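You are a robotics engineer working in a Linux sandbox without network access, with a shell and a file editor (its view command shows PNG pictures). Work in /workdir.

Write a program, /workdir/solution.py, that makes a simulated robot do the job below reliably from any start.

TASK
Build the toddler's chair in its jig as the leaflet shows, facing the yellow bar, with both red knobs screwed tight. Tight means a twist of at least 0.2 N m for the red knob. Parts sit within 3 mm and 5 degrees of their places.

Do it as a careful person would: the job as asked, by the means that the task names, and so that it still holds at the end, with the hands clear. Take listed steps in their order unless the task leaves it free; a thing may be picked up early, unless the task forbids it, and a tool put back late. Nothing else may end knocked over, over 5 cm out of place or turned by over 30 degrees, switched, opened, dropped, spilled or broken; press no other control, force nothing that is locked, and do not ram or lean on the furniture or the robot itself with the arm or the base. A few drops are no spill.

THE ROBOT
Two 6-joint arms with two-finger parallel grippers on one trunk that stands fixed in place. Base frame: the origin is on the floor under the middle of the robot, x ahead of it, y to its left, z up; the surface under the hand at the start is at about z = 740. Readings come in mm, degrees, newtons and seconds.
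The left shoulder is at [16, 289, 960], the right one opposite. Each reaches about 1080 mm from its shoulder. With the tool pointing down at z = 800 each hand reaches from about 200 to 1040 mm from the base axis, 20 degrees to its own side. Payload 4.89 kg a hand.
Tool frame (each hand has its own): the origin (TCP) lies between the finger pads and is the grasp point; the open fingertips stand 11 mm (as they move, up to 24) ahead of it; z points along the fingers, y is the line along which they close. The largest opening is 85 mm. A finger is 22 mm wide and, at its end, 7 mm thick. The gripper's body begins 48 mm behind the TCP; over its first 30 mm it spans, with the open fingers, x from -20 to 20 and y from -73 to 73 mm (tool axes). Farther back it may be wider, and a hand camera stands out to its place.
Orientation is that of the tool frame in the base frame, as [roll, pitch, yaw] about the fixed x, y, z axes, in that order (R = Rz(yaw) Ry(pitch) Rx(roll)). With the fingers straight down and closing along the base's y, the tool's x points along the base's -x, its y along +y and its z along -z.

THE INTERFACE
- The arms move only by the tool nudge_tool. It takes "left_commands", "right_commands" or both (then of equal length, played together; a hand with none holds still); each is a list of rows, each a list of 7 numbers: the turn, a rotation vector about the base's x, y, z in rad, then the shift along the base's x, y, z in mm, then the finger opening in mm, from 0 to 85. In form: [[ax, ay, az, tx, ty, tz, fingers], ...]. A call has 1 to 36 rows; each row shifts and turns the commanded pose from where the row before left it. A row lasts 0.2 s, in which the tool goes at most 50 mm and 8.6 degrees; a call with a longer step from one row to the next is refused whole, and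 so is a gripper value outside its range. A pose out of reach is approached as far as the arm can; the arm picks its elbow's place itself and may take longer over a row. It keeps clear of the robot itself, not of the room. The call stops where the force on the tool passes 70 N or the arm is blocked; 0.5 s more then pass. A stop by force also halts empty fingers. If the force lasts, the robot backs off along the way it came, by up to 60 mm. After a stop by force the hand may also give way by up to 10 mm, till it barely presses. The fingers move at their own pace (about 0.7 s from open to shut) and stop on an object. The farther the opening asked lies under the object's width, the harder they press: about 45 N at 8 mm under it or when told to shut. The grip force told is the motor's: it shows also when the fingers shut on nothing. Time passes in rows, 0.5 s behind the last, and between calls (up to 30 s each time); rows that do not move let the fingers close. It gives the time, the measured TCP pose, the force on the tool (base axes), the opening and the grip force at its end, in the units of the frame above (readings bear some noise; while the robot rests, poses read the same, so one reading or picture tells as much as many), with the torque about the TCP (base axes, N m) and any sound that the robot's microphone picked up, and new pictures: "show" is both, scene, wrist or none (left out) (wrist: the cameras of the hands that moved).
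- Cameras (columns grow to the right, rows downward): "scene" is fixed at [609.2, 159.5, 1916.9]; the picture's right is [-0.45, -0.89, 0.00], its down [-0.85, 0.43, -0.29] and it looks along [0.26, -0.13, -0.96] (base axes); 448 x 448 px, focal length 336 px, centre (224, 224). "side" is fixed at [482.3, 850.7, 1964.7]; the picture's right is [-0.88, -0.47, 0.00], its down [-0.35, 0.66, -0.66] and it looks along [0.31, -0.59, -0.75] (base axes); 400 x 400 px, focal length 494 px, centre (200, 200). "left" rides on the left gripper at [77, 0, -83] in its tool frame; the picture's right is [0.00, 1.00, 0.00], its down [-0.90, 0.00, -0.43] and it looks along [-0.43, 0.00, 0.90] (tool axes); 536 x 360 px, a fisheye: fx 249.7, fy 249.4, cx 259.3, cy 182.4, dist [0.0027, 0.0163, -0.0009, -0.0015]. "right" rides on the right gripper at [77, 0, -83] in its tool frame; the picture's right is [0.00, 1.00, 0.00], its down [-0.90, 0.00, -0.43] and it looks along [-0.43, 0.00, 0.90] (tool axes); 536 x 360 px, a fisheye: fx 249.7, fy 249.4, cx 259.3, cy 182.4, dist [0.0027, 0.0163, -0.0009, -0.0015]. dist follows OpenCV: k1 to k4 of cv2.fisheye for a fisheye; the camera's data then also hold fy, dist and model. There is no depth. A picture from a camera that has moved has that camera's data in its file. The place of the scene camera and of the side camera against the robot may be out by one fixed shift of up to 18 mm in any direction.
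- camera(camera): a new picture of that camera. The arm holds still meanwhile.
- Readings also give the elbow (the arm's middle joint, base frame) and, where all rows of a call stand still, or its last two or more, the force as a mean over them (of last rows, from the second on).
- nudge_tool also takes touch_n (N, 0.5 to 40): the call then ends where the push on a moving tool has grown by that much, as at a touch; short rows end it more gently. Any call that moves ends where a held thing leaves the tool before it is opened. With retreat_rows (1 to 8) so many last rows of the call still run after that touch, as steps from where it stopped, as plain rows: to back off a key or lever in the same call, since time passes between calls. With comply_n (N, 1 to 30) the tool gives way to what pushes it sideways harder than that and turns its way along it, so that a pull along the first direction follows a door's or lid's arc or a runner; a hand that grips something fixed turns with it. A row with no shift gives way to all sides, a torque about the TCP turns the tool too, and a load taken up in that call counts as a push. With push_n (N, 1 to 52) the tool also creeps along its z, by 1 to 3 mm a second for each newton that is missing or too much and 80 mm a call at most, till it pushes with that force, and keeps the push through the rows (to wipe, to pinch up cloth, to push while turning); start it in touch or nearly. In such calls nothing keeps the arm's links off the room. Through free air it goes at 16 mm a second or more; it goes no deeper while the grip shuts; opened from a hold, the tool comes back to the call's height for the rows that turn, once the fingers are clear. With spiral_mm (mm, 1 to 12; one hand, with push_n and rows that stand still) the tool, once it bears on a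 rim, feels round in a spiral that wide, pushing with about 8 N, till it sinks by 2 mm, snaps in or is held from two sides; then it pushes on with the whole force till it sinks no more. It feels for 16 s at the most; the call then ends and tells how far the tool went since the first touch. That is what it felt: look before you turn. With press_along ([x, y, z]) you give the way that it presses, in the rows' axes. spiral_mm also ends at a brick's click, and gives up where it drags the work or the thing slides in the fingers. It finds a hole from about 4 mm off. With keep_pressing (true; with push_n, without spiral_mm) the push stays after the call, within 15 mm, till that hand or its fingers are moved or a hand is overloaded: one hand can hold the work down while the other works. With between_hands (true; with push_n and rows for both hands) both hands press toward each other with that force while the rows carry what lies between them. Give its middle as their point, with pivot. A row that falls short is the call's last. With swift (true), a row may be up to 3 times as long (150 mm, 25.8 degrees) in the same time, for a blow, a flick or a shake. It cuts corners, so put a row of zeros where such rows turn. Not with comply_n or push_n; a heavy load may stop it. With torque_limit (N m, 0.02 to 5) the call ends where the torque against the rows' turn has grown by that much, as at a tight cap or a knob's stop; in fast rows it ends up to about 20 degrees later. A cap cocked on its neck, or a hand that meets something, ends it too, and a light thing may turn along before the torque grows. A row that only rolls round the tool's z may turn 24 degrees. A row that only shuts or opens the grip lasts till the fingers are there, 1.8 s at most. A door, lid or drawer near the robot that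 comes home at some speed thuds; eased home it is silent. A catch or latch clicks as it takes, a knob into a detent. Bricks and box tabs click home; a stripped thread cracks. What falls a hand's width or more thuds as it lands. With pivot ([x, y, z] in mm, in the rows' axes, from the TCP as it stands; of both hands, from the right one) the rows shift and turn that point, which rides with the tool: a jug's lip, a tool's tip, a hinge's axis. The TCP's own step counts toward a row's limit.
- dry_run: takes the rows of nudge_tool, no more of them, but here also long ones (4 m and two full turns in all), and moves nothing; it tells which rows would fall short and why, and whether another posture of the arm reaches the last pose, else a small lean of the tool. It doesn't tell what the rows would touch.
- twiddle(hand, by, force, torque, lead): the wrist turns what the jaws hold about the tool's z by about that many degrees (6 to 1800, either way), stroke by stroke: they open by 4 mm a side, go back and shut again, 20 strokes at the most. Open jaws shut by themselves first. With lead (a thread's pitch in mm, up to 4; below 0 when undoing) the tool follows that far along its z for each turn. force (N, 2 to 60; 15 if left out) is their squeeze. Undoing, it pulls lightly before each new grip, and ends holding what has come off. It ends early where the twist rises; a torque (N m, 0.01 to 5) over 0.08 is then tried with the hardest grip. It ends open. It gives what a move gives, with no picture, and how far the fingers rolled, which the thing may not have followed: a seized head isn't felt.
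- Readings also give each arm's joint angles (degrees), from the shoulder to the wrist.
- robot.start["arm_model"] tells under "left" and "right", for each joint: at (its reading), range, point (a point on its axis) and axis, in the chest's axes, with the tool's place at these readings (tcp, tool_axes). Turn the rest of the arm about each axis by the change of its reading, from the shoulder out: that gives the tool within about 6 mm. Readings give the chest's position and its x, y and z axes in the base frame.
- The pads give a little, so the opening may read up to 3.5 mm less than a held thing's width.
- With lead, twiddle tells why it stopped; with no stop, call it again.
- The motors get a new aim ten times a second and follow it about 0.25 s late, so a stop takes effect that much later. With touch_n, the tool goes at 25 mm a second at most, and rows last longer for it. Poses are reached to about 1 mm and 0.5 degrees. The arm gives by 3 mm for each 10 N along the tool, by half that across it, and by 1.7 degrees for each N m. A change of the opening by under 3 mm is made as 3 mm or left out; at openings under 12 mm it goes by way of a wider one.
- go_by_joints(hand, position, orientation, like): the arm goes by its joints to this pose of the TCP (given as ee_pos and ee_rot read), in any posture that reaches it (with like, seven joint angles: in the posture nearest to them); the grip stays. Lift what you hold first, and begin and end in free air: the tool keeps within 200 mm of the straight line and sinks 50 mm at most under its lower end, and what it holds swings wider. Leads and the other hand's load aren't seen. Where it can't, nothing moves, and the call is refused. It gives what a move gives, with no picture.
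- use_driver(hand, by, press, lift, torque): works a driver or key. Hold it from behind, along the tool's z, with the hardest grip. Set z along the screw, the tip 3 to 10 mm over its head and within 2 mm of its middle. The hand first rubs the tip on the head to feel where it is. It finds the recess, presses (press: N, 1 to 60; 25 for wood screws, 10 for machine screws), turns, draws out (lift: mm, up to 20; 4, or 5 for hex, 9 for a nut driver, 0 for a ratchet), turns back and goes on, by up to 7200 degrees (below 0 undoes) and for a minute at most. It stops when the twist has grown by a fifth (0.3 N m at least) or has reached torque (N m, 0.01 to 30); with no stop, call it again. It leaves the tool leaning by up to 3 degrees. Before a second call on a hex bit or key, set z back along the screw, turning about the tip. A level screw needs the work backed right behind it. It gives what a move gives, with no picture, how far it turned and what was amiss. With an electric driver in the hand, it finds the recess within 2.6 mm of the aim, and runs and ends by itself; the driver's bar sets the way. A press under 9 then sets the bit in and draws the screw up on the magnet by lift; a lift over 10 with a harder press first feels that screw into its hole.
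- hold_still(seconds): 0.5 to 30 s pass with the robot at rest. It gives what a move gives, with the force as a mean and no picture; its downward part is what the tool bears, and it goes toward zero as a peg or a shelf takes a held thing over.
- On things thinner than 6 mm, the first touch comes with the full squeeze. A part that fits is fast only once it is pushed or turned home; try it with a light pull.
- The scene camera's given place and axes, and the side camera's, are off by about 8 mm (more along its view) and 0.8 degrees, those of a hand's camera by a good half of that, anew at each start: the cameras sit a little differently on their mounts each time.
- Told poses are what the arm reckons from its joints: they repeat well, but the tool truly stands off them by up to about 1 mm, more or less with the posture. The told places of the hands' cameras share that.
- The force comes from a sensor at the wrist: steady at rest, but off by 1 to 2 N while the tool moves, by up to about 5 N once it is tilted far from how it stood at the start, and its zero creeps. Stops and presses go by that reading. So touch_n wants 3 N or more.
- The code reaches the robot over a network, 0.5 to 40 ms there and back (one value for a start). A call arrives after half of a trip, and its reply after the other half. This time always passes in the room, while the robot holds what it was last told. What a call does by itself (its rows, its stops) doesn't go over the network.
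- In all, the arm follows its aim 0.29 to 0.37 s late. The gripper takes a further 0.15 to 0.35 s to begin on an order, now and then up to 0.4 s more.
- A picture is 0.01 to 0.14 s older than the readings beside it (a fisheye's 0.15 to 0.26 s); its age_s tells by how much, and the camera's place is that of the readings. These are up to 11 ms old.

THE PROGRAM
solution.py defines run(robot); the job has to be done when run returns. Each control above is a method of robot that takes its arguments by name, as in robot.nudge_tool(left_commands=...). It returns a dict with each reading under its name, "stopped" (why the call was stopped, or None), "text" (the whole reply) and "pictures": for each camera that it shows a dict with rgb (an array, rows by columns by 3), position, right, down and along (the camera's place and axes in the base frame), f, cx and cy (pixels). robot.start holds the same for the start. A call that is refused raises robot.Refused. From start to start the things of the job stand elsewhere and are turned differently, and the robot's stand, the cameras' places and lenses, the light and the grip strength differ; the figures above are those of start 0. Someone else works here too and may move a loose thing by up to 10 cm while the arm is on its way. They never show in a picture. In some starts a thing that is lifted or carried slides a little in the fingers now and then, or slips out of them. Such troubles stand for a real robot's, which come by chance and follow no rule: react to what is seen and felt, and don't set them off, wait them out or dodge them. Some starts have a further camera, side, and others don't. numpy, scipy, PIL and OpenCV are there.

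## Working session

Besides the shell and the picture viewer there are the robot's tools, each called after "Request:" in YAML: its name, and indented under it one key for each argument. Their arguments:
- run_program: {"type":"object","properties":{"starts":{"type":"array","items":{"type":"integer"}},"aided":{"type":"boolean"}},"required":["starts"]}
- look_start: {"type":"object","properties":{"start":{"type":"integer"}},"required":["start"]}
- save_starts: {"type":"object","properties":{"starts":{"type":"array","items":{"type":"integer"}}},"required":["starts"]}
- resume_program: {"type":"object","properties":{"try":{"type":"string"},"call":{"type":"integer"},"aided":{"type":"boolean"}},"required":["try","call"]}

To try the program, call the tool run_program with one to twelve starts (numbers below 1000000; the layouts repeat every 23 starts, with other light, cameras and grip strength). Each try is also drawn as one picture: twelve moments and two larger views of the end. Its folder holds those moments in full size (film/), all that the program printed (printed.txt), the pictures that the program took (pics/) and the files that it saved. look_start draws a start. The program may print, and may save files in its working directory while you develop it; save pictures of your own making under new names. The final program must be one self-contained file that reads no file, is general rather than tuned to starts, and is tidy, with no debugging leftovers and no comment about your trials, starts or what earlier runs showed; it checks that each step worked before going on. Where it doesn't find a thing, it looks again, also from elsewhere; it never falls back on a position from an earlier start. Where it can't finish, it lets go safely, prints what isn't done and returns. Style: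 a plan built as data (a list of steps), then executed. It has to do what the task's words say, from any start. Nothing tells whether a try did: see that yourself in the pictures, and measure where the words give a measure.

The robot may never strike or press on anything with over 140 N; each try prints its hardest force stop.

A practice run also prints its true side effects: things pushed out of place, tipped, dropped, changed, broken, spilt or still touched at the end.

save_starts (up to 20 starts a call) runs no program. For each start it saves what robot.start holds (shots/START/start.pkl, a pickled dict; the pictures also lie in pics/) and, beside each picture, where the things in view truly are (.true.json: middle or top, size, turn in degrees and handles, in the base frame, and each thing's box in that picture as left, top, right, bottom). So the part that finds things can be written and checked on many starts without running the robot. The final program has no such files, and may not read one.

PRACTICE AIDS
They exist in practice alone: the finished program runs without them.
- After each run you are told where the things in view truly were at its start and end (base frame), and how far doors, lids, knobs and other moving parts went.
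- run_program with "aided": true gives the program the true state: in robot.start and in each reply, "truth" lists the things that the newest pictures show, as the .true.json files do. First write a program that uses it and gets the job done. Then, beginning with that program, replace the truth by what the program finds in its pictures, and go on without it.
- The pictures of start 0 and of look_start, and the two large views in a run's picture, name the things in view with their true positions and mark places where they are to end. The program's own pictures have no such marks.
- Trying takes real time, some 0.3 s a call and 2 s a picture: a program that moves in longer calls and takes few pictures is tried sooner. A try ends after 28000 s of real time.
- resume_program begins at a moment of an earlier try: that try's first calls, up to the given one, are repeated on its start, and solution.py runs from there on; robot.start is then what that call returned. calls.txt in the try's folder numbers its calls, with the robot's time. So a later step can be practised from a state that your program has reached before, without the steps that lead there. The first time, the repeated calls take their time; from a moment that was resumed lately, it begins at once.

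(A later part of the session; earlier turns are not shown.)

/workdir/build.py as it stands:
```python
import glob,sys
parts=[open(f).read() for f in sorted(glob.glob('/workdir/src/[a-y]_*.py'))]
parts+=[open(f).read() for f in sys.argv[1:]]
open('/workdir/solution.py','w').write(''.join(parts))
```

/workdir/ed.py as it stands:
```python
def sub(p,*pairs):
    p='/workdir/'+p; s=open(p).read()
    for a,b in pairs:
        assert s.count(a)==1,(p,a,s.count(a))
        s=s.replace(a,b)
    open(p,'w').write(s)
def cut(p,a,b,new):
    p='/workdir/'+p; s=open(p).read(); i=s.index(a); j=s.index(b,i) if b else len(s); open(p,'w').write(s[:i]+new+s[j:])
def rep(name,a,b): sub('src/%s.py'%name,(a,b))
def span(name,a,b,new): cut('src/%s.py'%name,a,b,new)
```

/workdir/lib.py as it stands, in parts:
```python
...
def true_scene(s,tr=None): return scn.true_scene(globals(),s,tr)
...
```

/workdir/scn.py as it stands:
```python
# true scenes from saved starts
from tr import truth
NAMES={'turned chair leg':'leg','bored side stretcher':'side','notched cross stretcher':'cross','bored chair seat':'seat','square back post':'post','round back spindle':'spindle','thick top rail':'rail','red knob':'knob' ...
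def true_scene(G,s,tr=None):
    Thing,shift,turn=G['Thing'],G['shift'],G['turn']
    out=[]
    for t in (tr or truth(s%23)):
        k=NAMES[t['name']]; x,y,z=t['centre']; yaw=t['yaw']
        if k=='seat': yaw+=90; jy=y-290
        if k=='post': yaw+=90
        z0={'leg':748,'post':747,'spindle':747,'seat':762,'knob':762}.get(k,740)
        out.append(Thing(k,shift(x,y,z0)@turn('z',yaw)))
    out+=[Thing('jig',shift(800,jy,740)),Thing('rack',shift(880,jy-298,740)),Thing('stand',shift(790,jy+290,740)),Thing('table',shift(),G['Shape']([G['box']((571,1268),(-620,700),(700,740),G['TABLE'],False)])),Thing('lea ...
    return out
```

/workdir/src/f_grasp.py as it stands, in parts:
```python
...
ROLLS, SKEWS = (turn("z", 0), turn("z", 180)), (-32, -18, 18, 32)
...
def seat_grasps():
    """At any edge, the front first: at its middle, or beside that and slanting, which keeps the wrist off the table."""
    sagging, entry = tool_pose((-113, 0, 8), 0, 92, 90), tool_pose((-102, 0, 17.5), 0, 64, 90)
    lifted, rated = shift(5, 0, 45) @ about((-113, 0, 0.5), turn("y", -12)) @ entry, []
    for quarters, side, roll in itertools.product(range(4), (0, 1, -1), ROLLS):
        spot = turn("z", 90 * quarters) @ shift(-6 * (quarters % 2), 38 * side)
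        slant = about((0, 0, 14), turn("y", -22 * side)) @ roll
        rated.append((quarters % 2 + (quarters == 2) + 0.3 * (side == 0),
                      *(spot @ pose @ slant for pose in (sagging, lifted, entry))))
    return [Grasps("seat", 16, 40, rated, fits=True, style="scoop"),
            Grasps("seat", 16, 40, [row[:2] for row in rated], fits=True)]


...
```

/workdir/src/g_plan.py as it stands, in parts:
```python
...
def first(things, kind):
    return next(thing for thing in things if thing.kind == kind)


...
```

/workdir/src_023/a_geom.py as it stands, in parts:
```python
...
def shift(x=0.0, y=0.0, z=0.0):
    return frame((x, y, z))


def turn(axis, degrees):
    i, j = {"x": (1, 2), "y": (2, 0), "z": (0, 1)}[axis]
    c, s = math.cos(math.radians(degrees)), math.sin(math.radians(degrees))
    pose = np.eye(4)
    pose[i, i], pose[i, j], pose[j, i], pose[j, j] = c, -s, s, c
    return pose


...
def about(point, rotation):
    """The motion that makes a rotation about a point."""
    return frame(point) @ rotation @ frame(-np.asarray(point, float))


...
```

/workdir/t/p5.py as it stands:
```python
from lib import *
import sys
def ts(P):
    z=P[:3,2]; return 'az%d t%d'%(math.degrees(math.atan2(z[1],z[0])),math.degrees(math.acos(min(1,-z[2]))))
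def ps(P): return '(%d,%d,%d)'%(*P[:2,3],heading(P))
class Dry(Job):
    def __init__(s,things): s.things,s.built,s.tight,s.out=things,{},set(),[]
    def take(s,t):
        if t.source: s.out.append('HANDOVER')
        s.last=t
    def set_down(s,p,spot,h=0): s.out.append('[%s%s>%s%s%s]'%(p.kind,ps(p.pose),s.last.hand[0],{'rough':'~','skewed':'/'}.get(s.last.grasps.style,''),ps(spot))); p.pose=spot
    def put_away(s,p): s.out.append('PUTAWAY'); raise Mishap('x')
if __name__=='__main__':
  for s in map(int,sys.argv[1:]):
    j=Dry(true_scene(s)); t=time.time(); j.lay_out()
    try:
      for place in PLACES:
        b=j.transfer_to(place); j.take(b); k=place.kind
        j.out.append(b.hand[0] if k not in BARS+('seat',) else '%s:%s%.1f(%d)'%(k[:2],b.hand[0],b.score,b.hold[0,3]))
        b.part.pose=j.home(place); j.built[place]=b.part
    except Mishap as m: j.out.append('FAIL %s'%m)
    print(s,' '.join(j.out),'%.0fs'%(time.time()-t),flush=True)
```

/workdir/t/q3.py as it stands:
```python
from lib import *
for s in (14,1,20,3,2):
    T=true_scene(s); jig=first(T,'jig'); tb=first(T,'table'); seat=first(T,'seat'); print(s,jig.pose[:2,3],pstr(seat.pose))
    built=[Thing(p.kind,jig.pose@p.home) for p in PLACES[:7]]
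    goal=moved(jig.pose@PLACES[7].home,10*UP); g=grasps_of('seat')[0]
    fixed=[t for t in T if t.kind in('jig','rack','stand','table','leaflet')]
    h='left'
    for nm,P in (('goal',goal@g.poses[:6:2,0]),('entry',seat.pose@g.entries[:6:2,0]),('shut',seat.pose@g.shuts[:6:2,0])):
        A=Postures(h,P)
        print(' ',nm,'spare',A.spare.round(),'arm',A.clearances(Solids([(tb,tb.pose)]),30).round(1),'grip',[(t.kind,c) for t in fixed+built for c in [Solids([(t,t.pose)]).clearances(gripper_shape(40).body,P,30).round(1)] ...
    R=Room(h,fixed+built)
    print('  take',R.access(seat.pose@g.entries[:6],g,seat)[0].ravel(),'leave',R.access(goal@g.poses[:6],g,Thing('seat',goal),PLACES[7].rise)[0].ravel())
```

```bash
cd /workdir && ./py - <<'E'
from ed import *
rep('f_grasp','''        rated.append((quarters % 2 + (quarters == 2) + 0.3 * (side == 0),
                      *(spot @ pose @ slant for pose in (sagging, lifted, entry))))
''','''        swing = shift(-4.5 * abs(side)) @ about((-110, 0, 0), turn("z", -22 * side))
        rated.append((quarters % 2 + (quarters == 2) + 0.3 * (side == 0),
                      spot @ sagging @ slant, spot @ lifted @ slant, spot @ swing @ entry @ roll))
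''')
E
./py t/q3.py | grep -v shut;  (timeout 500 ./py t/p5.py 1 9 15 20 14 0 > v/p5a.txt &  timeout 500 ./py t/p5.py 2 3 4 5 6 7 8 > v/p5b.txt; wait); cat v/p5a.txt v/p5b.txt
```

```text
14 [800. -50.] [790. 240. 762.] rpy[0. 0. 0.]
  goal spare [ 67.  55. -52.] arm [-7.2 -2.9 -6.5] grip []
  entry spare [86. 86. 68.] arm [30. 30. 30.] grip [('table', array([1.5, 1.5, 1.5]))]
  take [2.62 2.62 2.63 2.63 2.59 2.59] leave [-inf -inf -inf -inf -inf -inf]
1 [800.   0.] [790. 290. 762.] rpy[0. 0. 0.]
  goal spare [ 71.  43. -40.] arm [-5.4  4.4 -6.5] grip []
  entry spare [78. 89. 87.] arm [30. 30. 30.] grip [('table', array([1.5, 1.5, 1.5]))]
  take [2.63 2.63 2.63 2.63 2.6  2.6 ] leave [-inf -inf 2.74 2.74 -inf -inf]
20 [800.  50.] [790. 340. 762.] rpy[0. 0. 0.]
  goal spare [ 57.  32. -27.] arm [-0.9 15.8 -6.6] grip []
  entry spare [ 73.  97. 102.] arm [30. 30. 30.] grip [('table', array([1.5, 1.5, 1.5]))]
  take [2.63 2.63 2.62 2.62 2.6  2.6 ] leave [-inf -inf  2.9  2.9 -inf -inf]
3 [800.  50.] [790. 340. 762.] rpy[0. 0. 0.]
  goal spare [ 57.  32. -27.] arm [-0.9 15.8 -6.6] grip []
  entry spare [ 73.  97. 102.] arm [30. 30. 30.] grip [('table', array([1.5, 1.5, 1.5]))]
  take [2.63 2.63 2.62 2.62 2.6  2.6 ] leave [-inf -inf  2.9  2.9 -inf -inf]
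2 [800. 100.] [790. 390. 762.] rpy[0. 0. 0.]
  goal spare [ 44.  22. -12.] arm [ 7.  30.  -6.6] grip []
  entry spare [71. 99. 90.] arm [30. 30. 30.] grip [('table', array([1.5, 1.5, 1.5]))]
  take [2.63 2.63 2.62 2.62 2.61 2.61] leave [2.86 2.86 -inf -inf -inf -inf]
1 [cross(1032,314,-91)>l~(626,15,-90)] [rail(961,232,-102)>l~(606,-265,-90)] l r r r si:l4.9(-24) si:r5.1(-24) cr:l6.3(0) se:l6.0(-111) r r r r r ra:l2.6(-64) r r 58s
9 [cross(975,58,70)>r(626,-20,90)] l r r r si:r4.9(-24) si:r5.2(24) cr:l6.3(0) se:l6.0(-111) r r r r r ra:l2.0(-64) r r 48s
15 l r r r si:l5.2(24) si:r5.2(-24) cr:l6.0(-6) se:l6.0(-111) r r r r r [rail(1058,-73,-109)>r(706,-265,-119)] ra:r2.5(64) r r 44s
20 [cross(1039,349,-90)>l~(706,-160,-60)] [rail(963,353,-97)>l(966,295,-90)] l l r r si:l5.1(-24) si:r5.0(-24) cr:l6.3(0) se:l6.1(-111) r r r l r ra:l2.8(-19) r r 56s
14 [cross(1039,-21,-158)>r(626,-55,-90)] [rail(975,259,-88)>l(666,-300,-90)] r r r r si:r5.1(24) [post(916,-284,0)>r(778,-313,157)] [side(1021,-192,92)>r~(606,-510,90)] si:r5.1(-24) cr:r6.3(0) HANDOVER se:r6.1(-111) r r r r r ra:r3.7(19) r r 102s
0 [cross(1027,189,-75)>l(626,14,-90)] l r r r si:l5.3(-24) si:r5.5(-24) cr:l6.3(0) se:l6.0(-111) r r r r r ra:l2.5(-64) r r 46s
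2 [cross(1051,385,-87)>l~(626,120,-90)] l l l r si:l5.2(-24) si:r5.2(24) cr:l6.3(0) se:l5.8(-113) r r r l r ra:l3.6(-19) r r 52s
3 [cross(1040,367,-93)>l~(626,-20,-90)] [rail(948,297,-99)>l(966,295,-90)] l l r r si:l4.8(24) si:r5.2(-24) cr:l6.3(0) se:l6.1(-111) r r r l r ra:l2.8(-19) r r 58s
4 [side(646,61,93)>l(626,15,90)] [cross(1031,398,98)>l~(606,-300,90)] [rail(1046,18,173)>l(986,120,119)] l l r r si:l5.3(-24) si:r5.1(-24) cr:l6.1(6) se:l6.1(-111) r r r l r ra:l2.7(64) r r 66s
5 [rail(919,180,171)>l(626,85,90)] l l r r si:l5.4(24) si:r5.2(24) cr:l5.4(6) se:l6.1(-111) r r r l r ra:l3.8(19) r r 50s
6 [rail(1051,69,144)>l(626,225,90)] l l l r si:l5.5(24) si:r5.1(-24) cr:l5.9(0) se:l5.8(-113) r r r l l ra:l3.9(19) l r 55s
7 [cross(1024,404,103)>l~(626,120,90)] l l r r si:l5.2(24) si:r5.5(24) cr:l6.3(0) se:l6.1(-111) r r r l r ra:l3.4(-19) r r 48s
8 [rail(1061,66,146)>l(606,-265,90)] l l r r si:l5.4(-24) si:r5.2(24) cr:l4.3(12) se:l6.1(-111) r r r l r ra:l3.8(19) r r 45s
```

```bash
cd /workdir && ./py - <<'E'
from ed import *
rep('f_grasp','''itertools.product(range(4), (0, 1, -1), ROLLS)''','''itertools.product(range(4), (0, 1, -1, 1.45, -1.45), ROLLS)''')
rep('f_grasp','''0.3 * (side == 0)''','''0.3 * (abs(side) != 1)''')
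E
sed -i 's/\[:6:2,0\]/[:10:2,0]/g; s/\[:6\]/[:10:2]/g' t/q3.py; ./py t/q3.py; ./py - <<'E'
from lib import *
print([(s,int(first(true_scene(s),'jig').pose[1,3])) for s in range(23)])
E
```

```text
14 [800. -50.] [790. 240. 762.] rpy[0. 0. 0.]
  goal spare [ 67.  55. -52.  49. -99.] arm [-7.2 -2.9 -6.5 -2.4 -4.9] grip []
  entry spare [ 86.  86.  68. 106.  22.] arm [30. 30. 30. 30. 30.] grip [('table', array([1.5, 1.5, 1.5, 1.5, 1.5]))]
  shut spare [ 50.  44.  42.  58. -15.] arm [30.  30.  17.6 30.  -3.2] grip []
  take [2.62 2.63 2.59 2.62 2.06] leave [-inf -inf -inf -inf -inf]
1 [800.   0.] [790. 290. 762.] rpy[0. 0. 0.]
  goal spare [ 71.  43. -40.  38. -88.] arm [-5.4  4.4 -6.5  5.8 -5.3] grip []
  entry spare [ 78.  89.  87. 100.  38.] arm [30. 30. 30. 30. 30.] grip [('table', array([1.5, 1.5, 1.5, 1.5, 1.5]))]
  shut spare [41. 47. 63. 62.  4.] arm [30.  30.  29.7 30.   3.1] grip []
  take [2.63 2.63 2.6  2.62 2.37] leave [-inf 2.74 -inf 2.71 -inf]
20 [800.  50.] [790. 340. 762.] rpy[0. 0. 0.]
  goal spare [ 57.  32. -27.  29. -77.] arm [-0.9 15.8 -6.6 18.3 -5.6] grip []
  entry spare [ 73.  97. 102.  82.  56.] arm [30. 30. 30. 30. 30.] grip [('table', array([1.5, 1.5, 1.5, 1.5, 1.5]))]
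  shut spare [36. 53. 65. 40. 24.] arm [30.  30.  30.  30.  12.7] grip []
  take [2.63 2.62 2.6  2.61 2.58] leave [-inf 2.9  -inf 2.72 -inf]
3 [800.  50.] [790. 340. 762.] rpy[0. 0. 0.]
  goal spare [ 57.  32. -27.  29. -77.] arm [-0.9 15.8 -6.6 18.3 -5.6] grip []
  entry spare [ 73.  97. 102.  82.  56.] arm [30. 30. 30. 30. 30.] grip [('table', array([1.5, 1.5, 1.5, 1.5, 1.5]))]
  shut spare [36. 53. 65. 40. 24.] arm [30.  30.  30.  30.  12.7] grip []
  take [2.63 2.62 2.6  2.61 2.58] leave [-inf 2.9  -inf 2.72 -inf]
2 [800. 100.] [790. 390. 762.] rpy[0. 0. 0.]
  goal spare [ 44.  22. -12.  22. -64.] arm [ 7.  30.  -6.6 30.  -5.7] grip []
  entry spare [71. 99. 90. 66. 75.] arm [30. 30. 30. 30. 30.] grip [('table', array([1.5, 1.5, 1.5, 1.5, 1.5]))]
  shut spare [33. 64. 54. 21. 46.] arm [30.  30.  30.  30.  25.4] grip []
  take [2.63 2.62 2.61 2.6  2.59] leave [2.86 -inf -inf -inf -inf]
[(0, 0), (1, 0), (2, 100), (3, 50), (4, 50), (5, 50), (6, 150), (7, 50), (8, 50), (9, 0), (10, 0), (11, 0), (12, 50), (13, 50), (14, -50), (15, 0), (16, 50), (17, 100), (18, 50), (19, 150), (20, 50), (21, 50), (22, 150)]
```

```bash
cd /workdir && ./py - <<'E'
from ed import *
rep('f_grasp','''itertools.product(range(4), (0, 1, -1, 1.45, -1.45), ROLLS)''','''itertools.product(range(4), (0, 1, -1), ROLLS)''')
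rep('f_grasp','''0.3 * (abs(side) != 1)''','''0.3 * (side == 0)''')
E
(timeout 560 ./py t/p5.py 10 11 12 13 16 > v/p5a.txt &  timeout 560 ./py t/p5.py 17 18 19 21 22 > v/p5b.txt; wait); cat v/p5a.txt v/p5b.txt; python build.py hooks.py; cp -r src src_026
```

```text
10 [side(1031,-370,-117)>r(706,-265,-119)] [cross(1006,237,-90)>l~(606,85,-90)] [rail(945,340,-97)>l(606,-335,-90)] l r r r si:l5.2(-24) si:r5.3(24) cr:l6.3(0) se:l6.0(-111) r r r r r ra:l2.6(-64) r r 68s
11 [cross(1046,-35,-21)>l(706,-475,-60)] l r r r si:l5.2(24) si:r5.4(24) cr:r6.3(0) se:l6.0(-111) r r r r r ra:l1.6(-64) r r 44s
12 [rail(1048,51,-104)>l~(626,85,-90)] l l r r si:l5.2(-24) [post(916,-118,0)>r(653,-103,-128)] [side(1038,-142,179)>r~(686,-405,119)] si:r5.3(24) cr:l4.2(-36) se:l6.1(-111) r r r r r ra:l3.8(-19) r r 67s
13 [rail(1010,38,-113)>l~(766,540,-180)] l l r r si:l5.3(-24) si:r5.5(24) cr:l4.2(12) se:l6.1(-111) r r r l r ra:l2.8(19) r r 47s
16 [cross(1037,410,-91)>l~(626,85,-90)] [rail(1054,63,39)>l~(986,119,-60)] l l r r si:l5.2(-24) si:r5.2(-24) cr:l6.3(0) se:l6.1(-111) r r r l r ra:l2.7(-64) r r 51s
17 [rail(1048,95,161)>l(626,-20,90)] l l l r si:l5.1(-24) si:r5.5(24) cr:l5.9(0) se:l5.8(-113) r r r l r ra:l3.9(19) r r 52s
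18 [rail(983,46,75)>l~(606,-55,90)] l l r r si:l5.1(-24) si:r5.5(-24) cr:l5.9(-6) se:l6.1(-111) r r r l r ra:l3.8(19) r r 52s
19 [rail(1073,147,-69)>l(606,-195,-90)] l l l r si:l5.2(23) si:r5.2(-24) cr:l6.0(0) se:l5.8(-113) r r r l l ra:l3.9(-19) l r 51s
21 [cross(1035,350,-90)>l~(626,50,-90)] [rail(994,307,-89)>l/(966,85,-90)] l l r r si:l5.5(-24) si:r5.4(-24) cr:l6.3(0) se:l6.1(-111) r r r l r ra:l2.8(-19) r r 58s
22 [side(1020,123,-176)>l(706,-20,-180)] [cross(804,321,169)>l~(626,155,90)] l l l r si:l5.5(24) si:l5.4(24) cr:l6.3(0) se:l5.8(-113) r r r l l ra:l3.5(-19) l r 56s
```

Request:
run_program:
  starts: [37,21,32,38,34,35,36,39,40,41,42,45]
  aided: true

```text
start 37: the program ran to its end; ended at 2253 s after 927 calls; force stops 0; side effects: none; picture: runs/026_start37/film.png
truly, at the start (base frame, mm): turned chair leg middle [844.0, -218.0, 823.0], turned -90.0 degrees; turned chair leg middle [844.0, -284.0, 823.0], turned -90.0 degrees; turned chair leg middle [844.0, -350.0, 823.0], turned -90.0 degrees; turned chair leg middle [844.0, -416.0, 823.0], turned -90.0 degrees; bored side stretcher middle [705.0, -453.0, 748.0], turned -155.0 degrees; bored side stretcher middle [1021.0, -192.0, 748.0], turned 92.0 degrees; notched cross stretcher middle [1039.0, -21.0, 748.0], turned -158.0 degrees; bored chair seat middle [790.0, 240.0, 770.0], turned -90.0 degrees; square back post middle [916.0, -218.0, 852.0], turned -90.0 degrees; square back post middle [916.0, -284.0, 852.0], turned -90.0 degrees; round back spindle middle [916.0, -355.0, 837.0], turned -90.0 degrees; round back spindle middle [916.0, -417.0, 837.0], turned -90.0 degrees; round back spindle middle [916.0, -479.0, 837.0], turned -90.0 degrees; thick top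 rail middle [975.0, 259.0, 757.0], turned -88.0 degrees; red knob middle [874.0, -483.0, 774.0], turned -91.0 degrees; red knob middle [827.0, -479.0, 774.0], turned -77.0 degrees
truly, at the end (base frame, mm): turned chair leg middle [870.0, -135.0, 821.0], turned -95.0 degrees; turned chair leg middle [730.0, -135.0, 821.0], turned -102.0 degrees; turned chair leg middle [730.0, 35.0, 821.0], turned -93.0 degrees; turned chair leg middle [870.0, 35.0, 821.0], turned -102.0 degrees; bored side stretcher middle [800.0, 35.0, 804.0], turned -180.0 degrees; bored side stretcher middle [800.0, -135.0, 804.0], turned 0.0 degrees; notched cross stretcher middle [800.0, -50.0, 804.0], turned -90.0 degrees; bored chair seat middle [810.0, -50.0, 888.0], turned -90.0 degrees; square back post middle [901.0, 46.0, 986.0], turned -92.0 degrees; square back post middle [901.0, -146.0, 986.0], turned -92.0 degrees; round back spindle middle [901.0, -98.0, 971.0], turned -75.0 degrees; round back spindle middle [901.0, -50.0, 971.0], turned -75.0 degrees; round back spindle middle [901.0, -2.0, 971.0], turned -98.0 degrees; thick top rail middle [901.0, -50.0, 1063.0], turned -90.0 degrees; red knob middle [901.0, -146.0, 1092.0], turned -117.0 degrees; red knob middle [901.0, 46.0, 1092.0], turned -102.0 degrees
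solution.py:2115: UserWarning: Gimbal lock detected. Setting third angle to zero since it is not possible to uniquely determine all angles.
  if before: before(self, *a, **k)
fit a seat: the part slipped out of the fingers
solution.py:2117: UserWarning: Gimbal lock detected. Setting third angle to zero since it is not possible to uniquely determine all angles.
  if after: after(self, r, *a, **k)
fit a rail: the part slipped out of the fingers
fit a rail: the part slipped out of the fingers
The chair is built.

start 21: the program ran to its end; ended at 1769 s after 738 calls; force stops 0; side effects: none; picture: runs/026_start21/film.png
truly, at the start (base frame, mm): turned chair leg middle [844.0, -118.0, 823.0], turned -90.0 degrees; turned chair leg middle [844.0, -184.0, 823.0], turned -90.0 degrees; turned chair leg middle [844.0, -250.0, 823.0], turned -90.0 degrees; turned chair leg middle [844.0, -316.0, 823.0], turned -90.0 degrees; bored side stretcher middle [703.0, -173.0, 748.0], turned -24.0 degrees; bored side stretcher middle [674.0, -356.0, 748.0], turned 59.0 degrees; notched cross stretcher middle [1035.0, 350.0, 748.0], turned -90.0 degrees; bored chair seat middle [790.0, 340.0, 770.0], turned -90.0 degrees; square back post middle [916.0, -118.0, 852.0], turned -90.0 degrees; square back post middle [916.0, -184.0, 852.0], turned -90.0 degrees; round back spindle middle [916.0, -255.0, 837.0], turned -90.0 degrees; round back spindle middle [916.0, -317.0, 837.0], turned -90.0 degrees; round back spindle middle [916.0, -379.0, 837.0], turned -90.0 degrees; thick top rail middle [994.0, 307.0, 757.0], turned -89.0 degrees; red knob middle [829.0, -385.0, 774.0], turned -101.0 degrees; red knob middle [784.0, -382.0, 774.0], turned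 -90.0 degrees
truly, at the end (base frame, mm): turned chair leg middle [870.0, 135.0, 821.0], turned -90.0 degrees; turned chair leg middle [870.0, -35.0, 821.0], turned -98.0 degrees; turned chair leg middle [730.0, -35.0, 821.0], turned -92.0 degrees; turned chair leg middle [730.0, 135.0, 821.0], turned -89.0 degrees; bored side stretcher middle [800.0, 135.0, 804.0], turned 0.0 degrees; bored side stretcher middle [800.0, -35.0, 804.0], turned 0.0 degrees; notched cross stretcher middle [800.0, 50.0, 804.0], turned -90.0 degrees; bored chair seat middle [810.0, 50.0, 888.0], turned -90.0 degrees; square back post middle [901.0, 146.0, 986.0], turned -92.0 degrees; square back post middle [901.0, -46.0, 986.0], turned -92.0 degrees; round back spindle middle [901.0, 2.0, 971.0], turned -76.0 degrees; round back spindle middle [901.0, 50.0, 971.0], turned -75.0 degrees; round back spindle middle [901.0, 98.0, 971.0], turned -90.0 degrees; thick top rail middle [901.0, 50.0, 1063.0], turned -90.0 degrees; red knob middle [901.0, -46.0, 1092.0], turned -121.0 degrees; red knob middle [901.0, 146.0, 1092.0], turned -107.0 degrees
The chair is built.

start 32: the program ran to its end; ended at 1255 s after 462 calls; force stops 0; side effects: chair seat on the floor; chair seat is still touched; picture: runs/026_start32/film.png
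truly, at the start (base frame, mm): turned chair leg middle [844.0, -168.0, 823.0], turned -90.0 degrees; turned chair leg middle [844.0, -234.0, 823.0], turned -90.0 degrees; turned chair leg middle [844.0, -300.0, 823.0], turned -90.0 degrees; turned chair leg middle [844.0, -366.0, 823.0], turned -90.0 degrees; bored side stretcher middle [703.0, -534.0, 748.0], turned 9.0 degrees; bored side stretcher middle [736.0, -275.0, 748.0], turned -102.0 degrees; notched cross stretcher middle [975.0, 58.0, 748.0], turned 70.0 degrees; bored chair seat middle [790.0, 290.0, 770.0], turned -90.0 degrees; square back post middle [916.0, -168.0, 852.0], turned -90.0 degrees; square back post middle [916.0, -234.0, 852.0], turned -90.0 degrees; round back spindle middle [916.0, -305.0, 837.0], turned -90.0 degrees; round back spindle middle [916.0, -367.0, 837.0], turned -90.0 degrees; round back spindle middle [916.0, -429.0, 837.0], turned -90.0 degrees; thick top rail middle [966.0, 307.0, 757.0], turned -85.0 degrees; red knob middle [843.0, -433.0, 774.0], turned -95.0 degrees; red knob middle [784.0, -432.0, 774.0], turned -90.0 degrees
truly, at the end (base frame, mm): turned chair leg middle [870.0, 85.0, 821.0], turned -91.0 degrees; turned chair leg middle [730.0, -85.0, 821.0], turned -109.0 degrees; turned chair leg middle [730.0, 85.0, 821.0], turned -90.0 degrees; turned chair leg middle [870.0, -85.0, 821.0], turned -90.0 degrees; bored side stretcher middle [800.0, 85.0, 804.0], turned 0.0 degrees; bored side stretcher middle [800.0, -85.0, 804.0], turned 180.0 degrees; notched cross stretcher middle [800.0, 0.0, 804.0], turned 90.0 degrees; bored chair seat middle [212.0, 35.0, 95.0], turned -138.0 degrees; square back post middle [916.0, -168.0, 852.0], turned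 -90.0 degrees; square back post middle [916.0, -234.0, 852.0], turned -90.0 degrees; round back spindle middle [916.0, -305.0, 837.0], turned -90.0 degrees; round back spindle middle [916.0, -367.0, 837.0], turned -90.0 degrees; round back spindle middle [916.0, -429.0, 837.0], turned -90.0 degrees; thick top rail middle [966.0, 307.0, 757.0], turned -85.0 degrees; red knob middle [843.0, -433.0, 774.0], turned -95.0 degrees; red knob middle [784.0, -432.0, 774.0], turned -90.0 degrees
fit a seat: the part slipped out of the fingers
fit a seat: the part slipped out of the fingers
fit a seat: the part slipped out of the fingers
fit a seat: the fingers missed the seat
fit a seat: the part slipped out of the fingers
fit a seat: no seat can be had
Not done: fitting a seat, fitting a spindle, fitting a spindle, fitting a spindle, fitting a post, fitting a post, fitting a rail, fitting a knob, fitting a knob, tightening a knob, tightening a knob

start 38: the program ran to its end; ended at 1809 s after 766 calls; force stops 0; side effects: none; picture: runs/026_start38/film.png
truly, at the start (base frame, mm): turned chair leg middle [844.0, -168.0, 823.0], turned -90.0 degrees; turned chair leg middle [844.0, -234.0, 823.0], turned -90.0 degrees; turned chair leg middle [844.0, -300.0, 823.0], turned -90.0 degrees; turned chair leg middle [844.0, -366.0, 823.0], turned -90.0 degrees; bored side stretcher middle [690.0, -416.0, 748.0], turned -76.0 degrees; bored side stretcher middle [629.0, -192.0, 748.0], turned -93.0 degrees; notched cross stretcher middle [958.0, 321.0, 748.0], turned -43.0 degrees; bored chair seat middle [790.0, 290.0, 770.0], turned -90.0 degrees; square back post middle [916.0, -168.0, 852.0], turned -90.0 degrees; square back post middle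 [916.0, -234.0, 852.0], turned -90.0 degrees; round back spindle middle [916.0, -305.0, 837.0], turned -90.0 degrees; round back spindle middle [916.0, -367.0, 837.0], turned -90.0 degrees; round back spindle middle [916.0, -429.0, 837.0], turned -90.0 degrees; thick top rail middle [1058.0, -73.0, 757.0], turned -109.0 degrees; red knob middle [853.0, -413.0, 774.0], turned -113.0 degrees; red knob middle [797.0, -420.0, 774.0], turned -90.0 degrees
truly, at the end (base frame, mm): turned chair leg middle [870.0, 85.0, 821.0], turned -90.0 degrees; turned chair leg middle [730.0, -85.0, 821.0], turned -92.0 degrees; turned chair leg middle [730.0, 85.0, 821.0], turned -90.0 degrees; turned chair leg middle [870.0, -85.0, 821.0], turned -85.0 degrees; bored side stretcher middle [800.0, -85.0, 804.0], turned 0.0 degrees; bored side stretcher middle [800.0, 85.0, 804.0], turned 180.0 degrees; notched cross stretcher middle [800.0, 0.0, 804.0], turned -90.0 degrees; bored chair seat middle [810.0, 0.0, 888.0], turned -90.0 degrees; square back post middle [901.0, -96.0, 986.0], turned -92.0 degrees; square back post middle [901.0, 96.0, 986.0], turned -92.0 degrees; round back spindle middle [901.0, -48.0, 971.0], turned -75.0 degrees; round back spindle middle [901.0, 0.0, 971.0], turned -77.0 degrees; round back spindle middle [901.0, 48.0, 971.0], turned -90.0 degrees; thick top rail middle [901.0, 0.0, 1063.0], turned -90.0 degrees; red knob middle [901.0, 96.0, 1092.0], turned -148.0 degrees; red knob middle [901.0, -96.0, 1092.0], turned -101.0 degrees
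fit a seat: the seat is not where it was
The chair is built.

start 34: the program ran to its end; ended at 2076 s after 877 calls; force stops 0; side effects: none; picture: runs/026_start34/film.png
truly, at the start (base frame, mm): turned chair leg middle [844.0, -168.0, 823.0], turned -90.0 degrees; turned chair leg middle [844.0, -234.0, 823.0], turned -90.0 degrees; turned chair leg middle [844.0, -300.0, 823.0], turned -90.0 degrees; turned chair leg middle [844.0, -366.0, 823.0], turned -90.0 degrees; bored side stretcher middle [703.0, -321.0, 748.0], turned 129.0 degrees; bored side stretcher middle [633.0, -85.0, 748.0], turned 101.0 degrees; notched cross stretcher middle [1046.0, -35.0, 748.0], turned -21.0 degrees; bored chair seat middle [790.0, 290.0, 770.0], turned -90.0 degrees; square back post middle [916.0, -168.0, 852.0], turned -90.0 degrees; square back post middle [916.0, -234.0, 852.0], turned -90.0 degrees; round back spindle middle [916.0, -305.0, 837.0], turned -90.0 degrees; round back spindle middle [916.0, -367.0, 837.0], turned -90.0 degrees; round back spindle middle [916.0, -429.0, 837.0], turned -90.0 degrees; thick top rail middle [961.0, 354.0, 757.0], turned -87.0 degrees; red knob middle [874.0, -444.0, 774.0], turned -92.0 degrees; red knob middle [784.0, -432.0, 774.0], turned -90.0 degrees
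truly, at the end (base frame, mm): turned chair leg middle [870.0, 85.0, 821.0], turned -89.0 degrees; turned chair leg middle [730.0, -85.0, 821.0], turned -32.0 degrees; turned chair leg middle [730.0, 85.0, 821.0], turned -90.0 degrees; turned chair leg middle [870.0, -85.0, 821.0], turned -91.0 degrees; bored side stretcher middle [800.0, -85.0, 804.0], turned -180.0 degrees; bored side stretcher middle [800.0, 85.0, 804.0], turned 180.0 degrees; notched cross stretcher middle [800.0, 0.0, 804.0], turned -90.0 degrees; bored chair seat middle [810.0, 0.0, 888.0], turned -90.0 degrees; square back post middle [901.0, -96.0, 986.0], turned -92.0 degrees; square back post middle [901.0, 96.0, 986.0], turned -92.0 degrees; round back spindle middle [901.0, -48.0, 971.0], turned -76.0 degrees; round back spindle middle [901.0, 0.0, 971.0], turned -75.0 degrees; round back spindle middle [901.0, 48.0, 971.0], turned -87.0 degrees; thick top rail middle [901.0, 0.0, 1063.0], turned -90.0 degrees; red knob middle [901.0, -96.0, 1092.0], turned -117.0 degrees; red knob middle [901.0, 96.0, 1092.0], turned -117.0 degrees
lay out the bars: the cross is not where it was
fit a leg: the part slipped out of the fingers
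fit a post: the part slipped out of the fingers
The chair is built.

start 35: the program ran to its end; ended at 1963 s after 832 calls; force stops 0; side effects: none; picture: runs/026_start35/film.png
truly, at the start (base frame, mm): turned chair leg middle [844.0, -118.0, 823.0], turned -90.0 degrees; turned chair leg middle [844.0, -184.0, 823.0], turned -90.0 degrees; turned chair leg middle [844.0, -250.0, 823.0], turned -90.0 degrees; turned chair leg middle [844.0, -316.0, 823.0], turned -90.0 degrees; bored side stretcher middle [650.0, -195.0, 748.0], turned -79.0 degrees; bored side stretcher middle [1038.0, -142.0, 748.0], turned 179.0 degrees; notched cross stretcher middle [935.0, 439.0, 748.0], turned -88.0 degrees; bored chair seat middle [790.0, 340.0, 770.0], turned -90.0 degrees; square back post middle [916.0, -118.0, 852.0], turned -90.0 degrees; square back post middle [916.0, -184.0, 852.0], turned -90.0 degrees; round back spindle middle [916.0, -255.0, 837.0], turned -90.0 degrees; round back spindle middle [916.0, -317.0, 837.0], turned -90.0 degrees; round back spindle middle [916.0, -379.0, 837.0], turned -90.0 degrees; thick top rail middle [1048.0, 51.0, 757.0], turned -104.0 degrees; red knob middle [854.0, -370.0, 774.0], turned -88.0 degrees; red knob middle [791.0, -396.0, 774.0], turned -83.0 degrees
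truly, at the end (base frame, mm): turned chair leg middle [870.0, 135.0, 821.0], turned -93.0 degrees; turned chair leg middle [870.0, -35.0, 821.0], turned -83.0 degrees; turned chair leg middle [730.0, -35.0, 821.0], turned -98.0 degrees; turned chair leg middle [730.0, 135.0, 821.0], turned -91.0 degrees; bored side stretcher middle [800.0, 135.0, 804.0], turned 0.0 degrees; bored side stretcher middle [800.0, -35.0, 804.0], turned 180.0 degrees; notched cross stretcher middle [800.0, 50.0, 804.0], turned -90.0 degrees; bored chair seat middle [810.0, 50.0, 888.0], turned -90.0 degrees; square back post middle [901.0, 146.0, 986.0], turned -92.0 degrees; square back post middle [901.0, -46.0, 986.0], turned -92.0 degrees; round back spindle middle [901.0, 2.0, 971.0], turned -76.0 degrees; round back spindle middle [901.0, 50.0, 971.0], turned -73.0 degrees; round back spindle middle [901.0, 98.0, 971.0], turned -90.0 degrees; thick top rail middle [901.0, 50.0, 1063.0], turned -90.0 degrees; red knob middle [901.0, -46.0, 1092.0], turned -122.0 degrees; red knob middle [901.0, 146.0, 1092.0], turned -99.0 degrees
solution.py:2115: UserWarning: Gimbal lock detected. Setting third angle to zero since it is not possible to uniquely determine all angles.
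  if before: before(self, *a, **k)
fit a side: the part slipped out of the fingers
solution.py:2117: UserWarning: Gimbal lock detected. Setting third angle to zero since it is not possible to uniquely determine all angles.
  if after: after(self, r, *a, **k)
The chair is built.

start 36: the program ran to its end; ended at 1435 s after 568 calls; force stops 0; side effects: none; picture: runs/026_start36/film.png
truly, at the start (base frame, mm): turned chair leg middle [844.0, -118.0, 823.0], turned -90.0 degrees; turned chair leg middle [844.0, -184.0, 823.0], turned -90.0 degrees; turned chair leg middle [844.0, -250.0, 823.0], turned -90.0 degrees; turned chair leg middle [844.0, -316.0, 823.0], turned -90.0 degrees; bored side stretcher middle [628.0, -139.0, 748.0], turned -67.0 degrees; bored side stretcher middle [696.0, -306.0, 748.0], turned -160.0 degrees; notched cross stretcher middle [1006.0, 451.0, 748.0], turned -109.0 degrees; bored chair seat middle [790.0, 340.0, 770.0], turned -90.0 degrees; square back post middle [916.0, -118.0, 852.0], turned -90.0 degrees; square back post middle [916.0, -184.0, 852.0], turned -90.0 degrees; round back spindle middle [916.0, -255.0, 837.0], turned -90.0 degrees; round back spindle middle [916.0, -317.0, 837.0], turned -90.0 degrees; round back spindle middle [916.0, -379.0, 837.0], turned -90.0 degrees; thick top rail middle [1010.0, 38.0, 757.0], turned -113.0 degrees; red knob middle [853.0, -369.0, 774.0], turned -107.0 degrees; red knob middle [784.0, -382.0, 774.0], turned -90.0 degrees
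truly, at the end (base frame, mm): turned chair leg middle [870.0, 135.0, 821.0], turned -90.0 degrees; turned chair leg middle [870.0, -35.0, 821.0], turned -92.0 degrees; turned chair leg middle [730.0, -35.0, 821.0], turned -81.0 degrees; turned chair leg middle [730.0, 135.0, 821.0], turned -86.0 degrees; bored side stretcher middle [800.0, 135.0, 804.0], turned 0.0 degrees; bored side stretcher middle [800.0, -35.0, 804.0], turned 180.0 degrees; notched cross stretcher middle [800.0, 50.0, 804.0], turned -90.0 degrees; bored chair seat middle [810.0, 50.0, 888.0], turned -90.0 degrees; square back post middle [901.0, -46.0, 986.0], turned -180.0 degrees; square back post middle [901.0, 146.0, 986.0], turned -91.0 degrees; round back spindle middle [901.0, 2.0, 971.0], turned -82.0 degrees; round back spindle middle [901.0, 50.0, 971.0], turned -76.0 degrees; round back spindle middle [901.0, 98.0, 971.0], turned -90.0 degrees; thick top rail middle [1036.0, 120.0, 752.0], turned -105.0 degrees; red knob middle [853.0, -369.0, 774.0], turned -107.0 degrees; red knob middle [784.0, -382.0, 774.0], turned -90.0 degrees
lay out the bars: the part slipped out of the fingers
fit a post: the part slipped out of the fingers
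clear the hands: the part slipped out of the fingers
fit a rail: no rail can be had
fit a rail: no rail can be had
fit a rail: no rail can be had
fit a rail: no rail can be had
fit a rail: no rail can be had
fit a rail: no rail can be had
Not done: fitting a rail, fitting a knob, fitting a knob, tightening a knob, tightening a knob

start 39: the program ran to its end; ended at 1906 s after 822 calls; force stops 0; side effects: none; picture: runs/026_start39/film.png
truly, at the start (base frame, mm): turned chair leg middle [844.0, -118.0, 823.0], turned -90.0 degrees; turned chair leg middle [844.0, -184.0, 823.0], turned -90.0 degrees; turned chair leg middle [844.0, -250.0, 823.0], turned -90.0 degrees; turned chair leg middle [844.0, -316.0, 823.0], turned -90.0 degrees; bored side stretcher middle [624.0, -163.0, 748.0], turned -82.0 degrees; bored side stretcher middle [683.0, -411.0, 748.0], turned 81.0 degrees; notched cross stretcher middle [1037.0, 410.0, 748.0], turned -91.0 degrees; bored chair seat middle [790.0, 340.0, 770.0], turned -90.0 degrees; square back post middle [916.0, -118.0, 852.0], turned -90.0 degrees; square back post middle [916.0, -184.0, 852.0], turned -90.0 degrees; round back spindle middle [916.0, -255.0, 837.0], turned -90.0 degrees; round back spindle middle [916.0, -317.0, 837.0], turned -90.0 degrees; round back spindle middle [916.0, -379.0, 837.0], turned -90.0 degrees; thick top rail middle [1054.0, 63.0, 757.0], turned 39.0 degrees; red knob middle [873.0, -361.0, 774.0], turned -97.0 degrees; red knob middle [808.0, -382.0, 774.0], turned -87.0 degrees
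truly, at the end (base frame, mm): turned chair leg middle [870.0, 135.0, 821.0], turned -92.0 degrees; turned chair leg middle [870.0, -35.0, 821.0], turned -93.0 degrees; turned chair leg middle [730.0, -35.0, 821.0], turned -81.0 degrees; turned chair leg middle [730.0, 135.0, 821.0], turned -91.0 degrees; bored side stretcher middle [800.0, 135.0, 804.0], turned 180.0 degrees; bored side stretcher middle [800.0, -35.0, 804.0], turned 0.0 degrees; notched cross stretcher middle [800.0, 50.0, 804.0], turned -90.0 degrees; bored chair seat middle [810.0, 50.0, 888.0], turned -90.0 degrees; square back post middle [901.0, 146.0, 986.0], turned -92.0 degrees; square back post middle [901.0, -46.0, 986.0], turned -92.0 degrees; round back spindle middle [901.0, 2.0, 971.0], turned -75.0 degrees; round back spindle middle [901.0, 50.0, 971.0], turned -75.0 degrees; round back spindle middle [901.0, 98.0, 971.0], turned -91.0 degrees; thick top rail middle [901.0, 50.0, 1063.0], turned -90.0 degrees; red knob middle [901.0, -46.0, 1092.0], turned -115.0 degrees; red knob middle [901.0, 146.0, 1092.0], turned -94.0 degrees
fit a knob: the knob is not where it was
The chair is built.

start 40: the program ran to its end; ended at 1738 s after 741 calls; force stops 0; side effects: none; picture: runs/026_start40/film.png
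truly, at the start (base frame, mm): turned chair leg middle [844.0, -68.0, 823.0], turned -90.0 degrees; turned chair leg middle [844.0, -134.0, 823.0], turned -90.0 degrees; turned chair leg middle [844.0, -200.0, 823.0], turned -90.0 degrees; turned chair leg middle [844.0, -266.0, 823.0], turned -90.0 degrees; bored side stretcher middle [782.0, -427.0, 748.0], turned -170.0 degrees; bored side stretcher middle [738.0, -149.0, 748.0], turned -90.0 degrees; notched cross stretcher middle [954.0, 358.0, 748.0], turned 89.0 degrees; bored chair seat middle [790.0, 390.0, 770.0], turned -90.0 degrees; square back post middle [916.0, -68.0, 852.0], turned -90.0 degrees; square back post middle [916.0, -134.0, 852.0], turned -90.0 degrees; round back spindle middle [916.0, -205.0, 837.0], turned -90.0 degrees; round back spindle middle [916.0, -267.0, 837.0], turned -90.0 degrees; round back spindle middle [916.0, -329.0, 837.0], turned -90.0 degrees; thick top rail middle [1048.0, 95.0, 757.0], turned 161.0 degrees; red knob middle [875.0, -315.0, 774.0], turned -90.0 degrees; red knob middle [829.0, -334.0, 774.0], turned -103.0 degrees
truly, at the end (base frame, mm): turned chair leg middle [870.0, 185.0, 821.0], turned -98.0 degrees; turned chair leg middle [870.0, 15.0, 821.0], turned -95.0 degrees; turned chair leg middle [730.0, 185.0, 821.0], turned -91.0 degrees; turned chair leg middle [730.0, 15.0, 821.0], turned -93.0 degrees; bored side stretcher middle [800.0, 15.0, 804.0], turned 180.0 degrees; bored side stretcher middle [800.0, 185.0, 804.0], turned 0.0 degrees; notched cross stretcher middle [800.0, 100.0, 804.0], turned 90.0 degrees; bored chair seat middle [810.0, 100.0, 888.0], turned -90.0 degrees; square back post middle [901.0, 196.0, 986.0], turned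 -92.0 degrees; square back post middle [901.0, 4.0, 986.0], turned -92.0 degrees; round back spindle middle [901.0, 52.0, 971.0], turned -75.0 degrees; round back spindle middle [901.0, 100.0, 971.0], turned -82.0 degrees; round back spindle middle [901.0, 148.0, 971.0], turned -91.0 degrees; thick top rail middle [901.0, 100.0, 1063.0], turned 90.0 degrees; red knob middle [901.0, 4.0, 1092.0], turned -120.0 degrees; red knob middle [901.0, 196.0, 1092.0], turned -135.0 degrees
The chair is built.

start 41: the program ran to its end; ended at 1708 s after 731 calls; force stops 0; side effects: none; picture: runs/026_start41/film.png
truly, at the start (base frame, mm): turned chair leg middle [844.0, -118.0, 823.0], turned -90.0 degrees; turned chair leg middle [844.0, -184.0, 823.0], turned -90.0 degrees; turned chair leg middle [844.0, -250.0, 823.0], turned -90.0 degrees; turned chair leg middle [844.0, -316.0, 823.0], turned -90.0 degrees; bored side stretcher middle [663.0, -171.0, 748.0], turned 94.0 degrees; bored side stretcher middle [718.0, -461.0, 748.0], turned -12.0 degrees; notched cross stretcher middle [961.0, 336.0, 748.0], turned -77.0 degrees; bored chair seat middle [790.0, 340.0, 770.0], turned -90.0 degrees; square back post middle [916.0, -118.0, 852.0], turned -90.0 degrees; square back post middle [916.0, -184.0, 852.0], turned -90.0 degrees; round back spindle middle [916.0, -255.0, 837.0], turned -90.0 degrees; round back spindle middle [916.0, -317.0, 837.0], turned -90.0 degrees; round back spindle middle [916.0, -379.0, 837.0], turned -90.0 degrees; thick top rail middle [983.0, 46.0, 757.0], turned 75.0 degrees; red knob middle [877.0, -385.0, 774.0], turned -92.0 degrees; red knob middle [803.0, -370.0, 774.0], turned -86.0 degrees
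truly, at the end (base frame, mm): turned chair leg middle [870.0, 135.0, 821.0], turned -89.0 degrees; turned chair leg middle [870.0, -35.0, 821.0], turned -93.0 degrees; turned chair leg middle [730.0, -35.0, 821.0], turned -82.0 degrees; turned chair leg middle [730.0, 135.0, 821.0], turned -90.0 degrees; bored side stretcher middle [800.0, 135.0, 804.0], turned -180.0 degrees; bored side stretcher middle [800.0, -35.0, 804.0], turned 0.0 degrees; notched cross stretcher middle [800.0, 50.0, 804.0], turned -90.0 degrees; bored chair seat middle [810.0, 50.0, 888.0], turned -90.0 degrees; square back post middle [901.0, 146.0, 986.0], turned -92.0 degrees; square back post middle [901.0, -46.0, 986.0], turned -92.0 degrees; round back spindle middle [901.0, 2.0, 971.0], turned -75.0 degrees; round back spindle middle [901.0, 50.0, 971.0], turned -75.0 degrees; round back spindle middle [901.0, 98.0, 971.0], turned -91.0 degrees; thick top rail middle [901.0, 50.0, 1063.0], turned 90.0 degrees; red knob middle [901.0, -46.0, 1092.0], turned -111.0 degrees; red knob middle [901.0, 146.0, 1092.0], turned -117.0 degrees
The chair is built.

start 42: the program ran to its end; ended at 1720 s after 744 calls; force stops 0; side effects: none; picture: runs/026_start42/film.png
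truly, at the start (base frame, mm): turned chair leg middle [844.0, -18.0, 823.0], turned -90.0 degrees; turned chair leg middle [844.0, -84.0, 823.0], turned -90.0 degrees; turned chair leg middle [844.0, -150.0, 823.0], turned -90.0 degrees; turned chair leg middle [844.0, -216.0, 823.0], turned -90.0 degrees; bored side stretcher middle [776.0, -378.0, 748.0], turned -2.0 degrees; bored side stretcher middle [667.0, -92.0, 748.0], turned -66.0 degrees; notched cross stretcher middle [952.0, 447.0, 748.0], turned 84.0 degrees; bored chair seat middle [790.0, 440.0, 770.0], turned -90.0 degrees; square back post middle [916.0, -18.0, 852.0], turned -90.0 degrees; square back post middle [916.0, -84.0, 852.0], turned -90.0 degrees; round back spindle middle [916.0, -155.0, 837.0], turned -90.0 degrees; round back spindle middle [916.0, -217.0, 837.0], turned -90.0 degrees; round back spindle middle [916.0, -279.0, 837.0], turned -90.0 degrees; thick top rail middle [1073.0, 147.0, 757.0], turned -69.0 degrees; red knob middle [866.0, -278.0, 774.0], turned -83.0 degrees; red knob middle [800.0, -282.0, 774.0], turned -101.0 degrees
truly, at the end (base frame, mm): turned chair leg middle [870.0, 235.0, 821.0], turned -91.0 degrees; turned chair leg middle [870.0, 65.0, 821.0], turned -97.0 degrees; turned chair leg middle [730.0, 235.0, 821.0], turned -93.0 degrees; turned chair leg middle [730.0, 65.0, 821.0], turned -87.0 degrees; bored side stretcher middle [800.0, 65.0, 804.0], turned 0.0 degrees; bored side stretcher middle [800.0, 235.0, 804.0], turned 0.0 degrees; notched cross stretcher middle [800.0, 150.0, 804.0], turned 90.0 degrees; bored chair seat middle [810.0, 150.0, 888.0], turned -90.0 degrees; square back post middle [901.0, 53.0, 986.0], turned -92.0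 degrees; square back post middle [901.0, 246.0, 986.0], turned -92.0 degrees; round back spindle middle [901.0, 101.0, 971.0], turned -75.0 degrees; round back spindle middle [901.0, 149.0, 971.0], turned -76.0 degrees; round back spindle middle [901.0, 197.0, 971.0], turned -89.0 degrees; thick top rail middle [901.0, 150.0, 1063.0], turned -90.0 degrees; red knob middle [901.0, 53.0, 1092.0], turned -92.0 degrees; red knob middle [901.0, 246.0, 1092.0], turned -131.0 degrees
fit a knob: the knob is not where it was
The chair is built.

start 45: the program ran to its end; ended at 1776 s after 774 calls; force stops 0; side effects: none; picture: runs/026_start45/film.png
truly, at the start (base frame, mm): turned chair leg middle [844.0, -18.0, 823.0], turned -90.0 degrees; turned chair leg middle [844.0, -84.0, 823.0], turned -90.0 degrees; turned chair leg middle [844.0, -150.0, 823.0], turned -90.0 degrees; turned chair leg middle [844.0, -216.0, 823.0], turned -90.0 degrees; bored side stretcher middle [727.0, -149.0, 748.0], turned 133.0 degrees; bored side stretcher middle [1020.0, 123.0, 748.0], turned -176.0 degrees; notched cross stretcher middle [804.0, 321.0, 748.0], turned 169.0 degrees; bored chair seat middle [790.0, 440.0, 770.0], turned -90.0 degrees; square back post middle [916.0, -18.0, 852.0], turned -90.0 degrees; square back post middle [916.0, -84.0, 852.0], turned -90.0 degrees; round back spindle middle [916.0, -155.0, 837.0], turned -90.0 degrees; round back spindle middle [916.0, -217.0, 837.0], turned -90.0 degrees; round back spindle middle [916.0, -279.0, 837.0], turned -90.0 degrees; thick top rail middle [978.0, 453.0, 757.0], turned -73.0 degrees; red knob middle [876.0, -272.0, 774.0], turned -89.0 degrees; red knob middle [818.0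, -285.0, 774.0], turned -86.0 degrees
truly, at the end (base frame, mm): turned chair leg middle [870.0, 235.0, 821.0], turned -82.0 degrees; turned chair leg middle [870.0, 65.0, 821.0], turned -92.0 degrees; turned chair leg middle [730.0, 235.0, 821.0], turned -91.0 degrees; turned chair leg middle [730.0, 65.0, 821.0], turned -93.0 degrees; bored side stretcher middle [800.0, 235.0, 804.0], turned -180.0 degrees; bored side stretcher middle [800.0, 65.0, 804.0], turned 180.0 degrees; notched cross stretcher middle [800.0, 150.0, 804.0], turned 90.0 degrees; bored chair seat middle [810.0, 150.0, 888.0], turned -90.0 degrees; square back post middle [901.0, 54.0, 986.0], turned -92.0 degrees; square back post middle [901.0, 246.0, 986.0], turned -92.0 degrees; round back spindle middle [901.0, 102.0, 971.0], turned -75.0 degrees; round back spindle middle [901.0, 150.0, 971.0], turned -75.0 degrees; round back spindle middle [901.0, 198.0, 971.0], turned -90.0 degrees; thick top rail middle [901.0, 150.0, 1063.0], turned -90.0 degrees; red knob middle [901.0, 54.0, 1092.0], turned -117.0 degrees; red knob middle [901.0, 246.0, 1092.0], turned -107.0 degrees
fit a seat: the seat is not where it was
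The chair is built.
```

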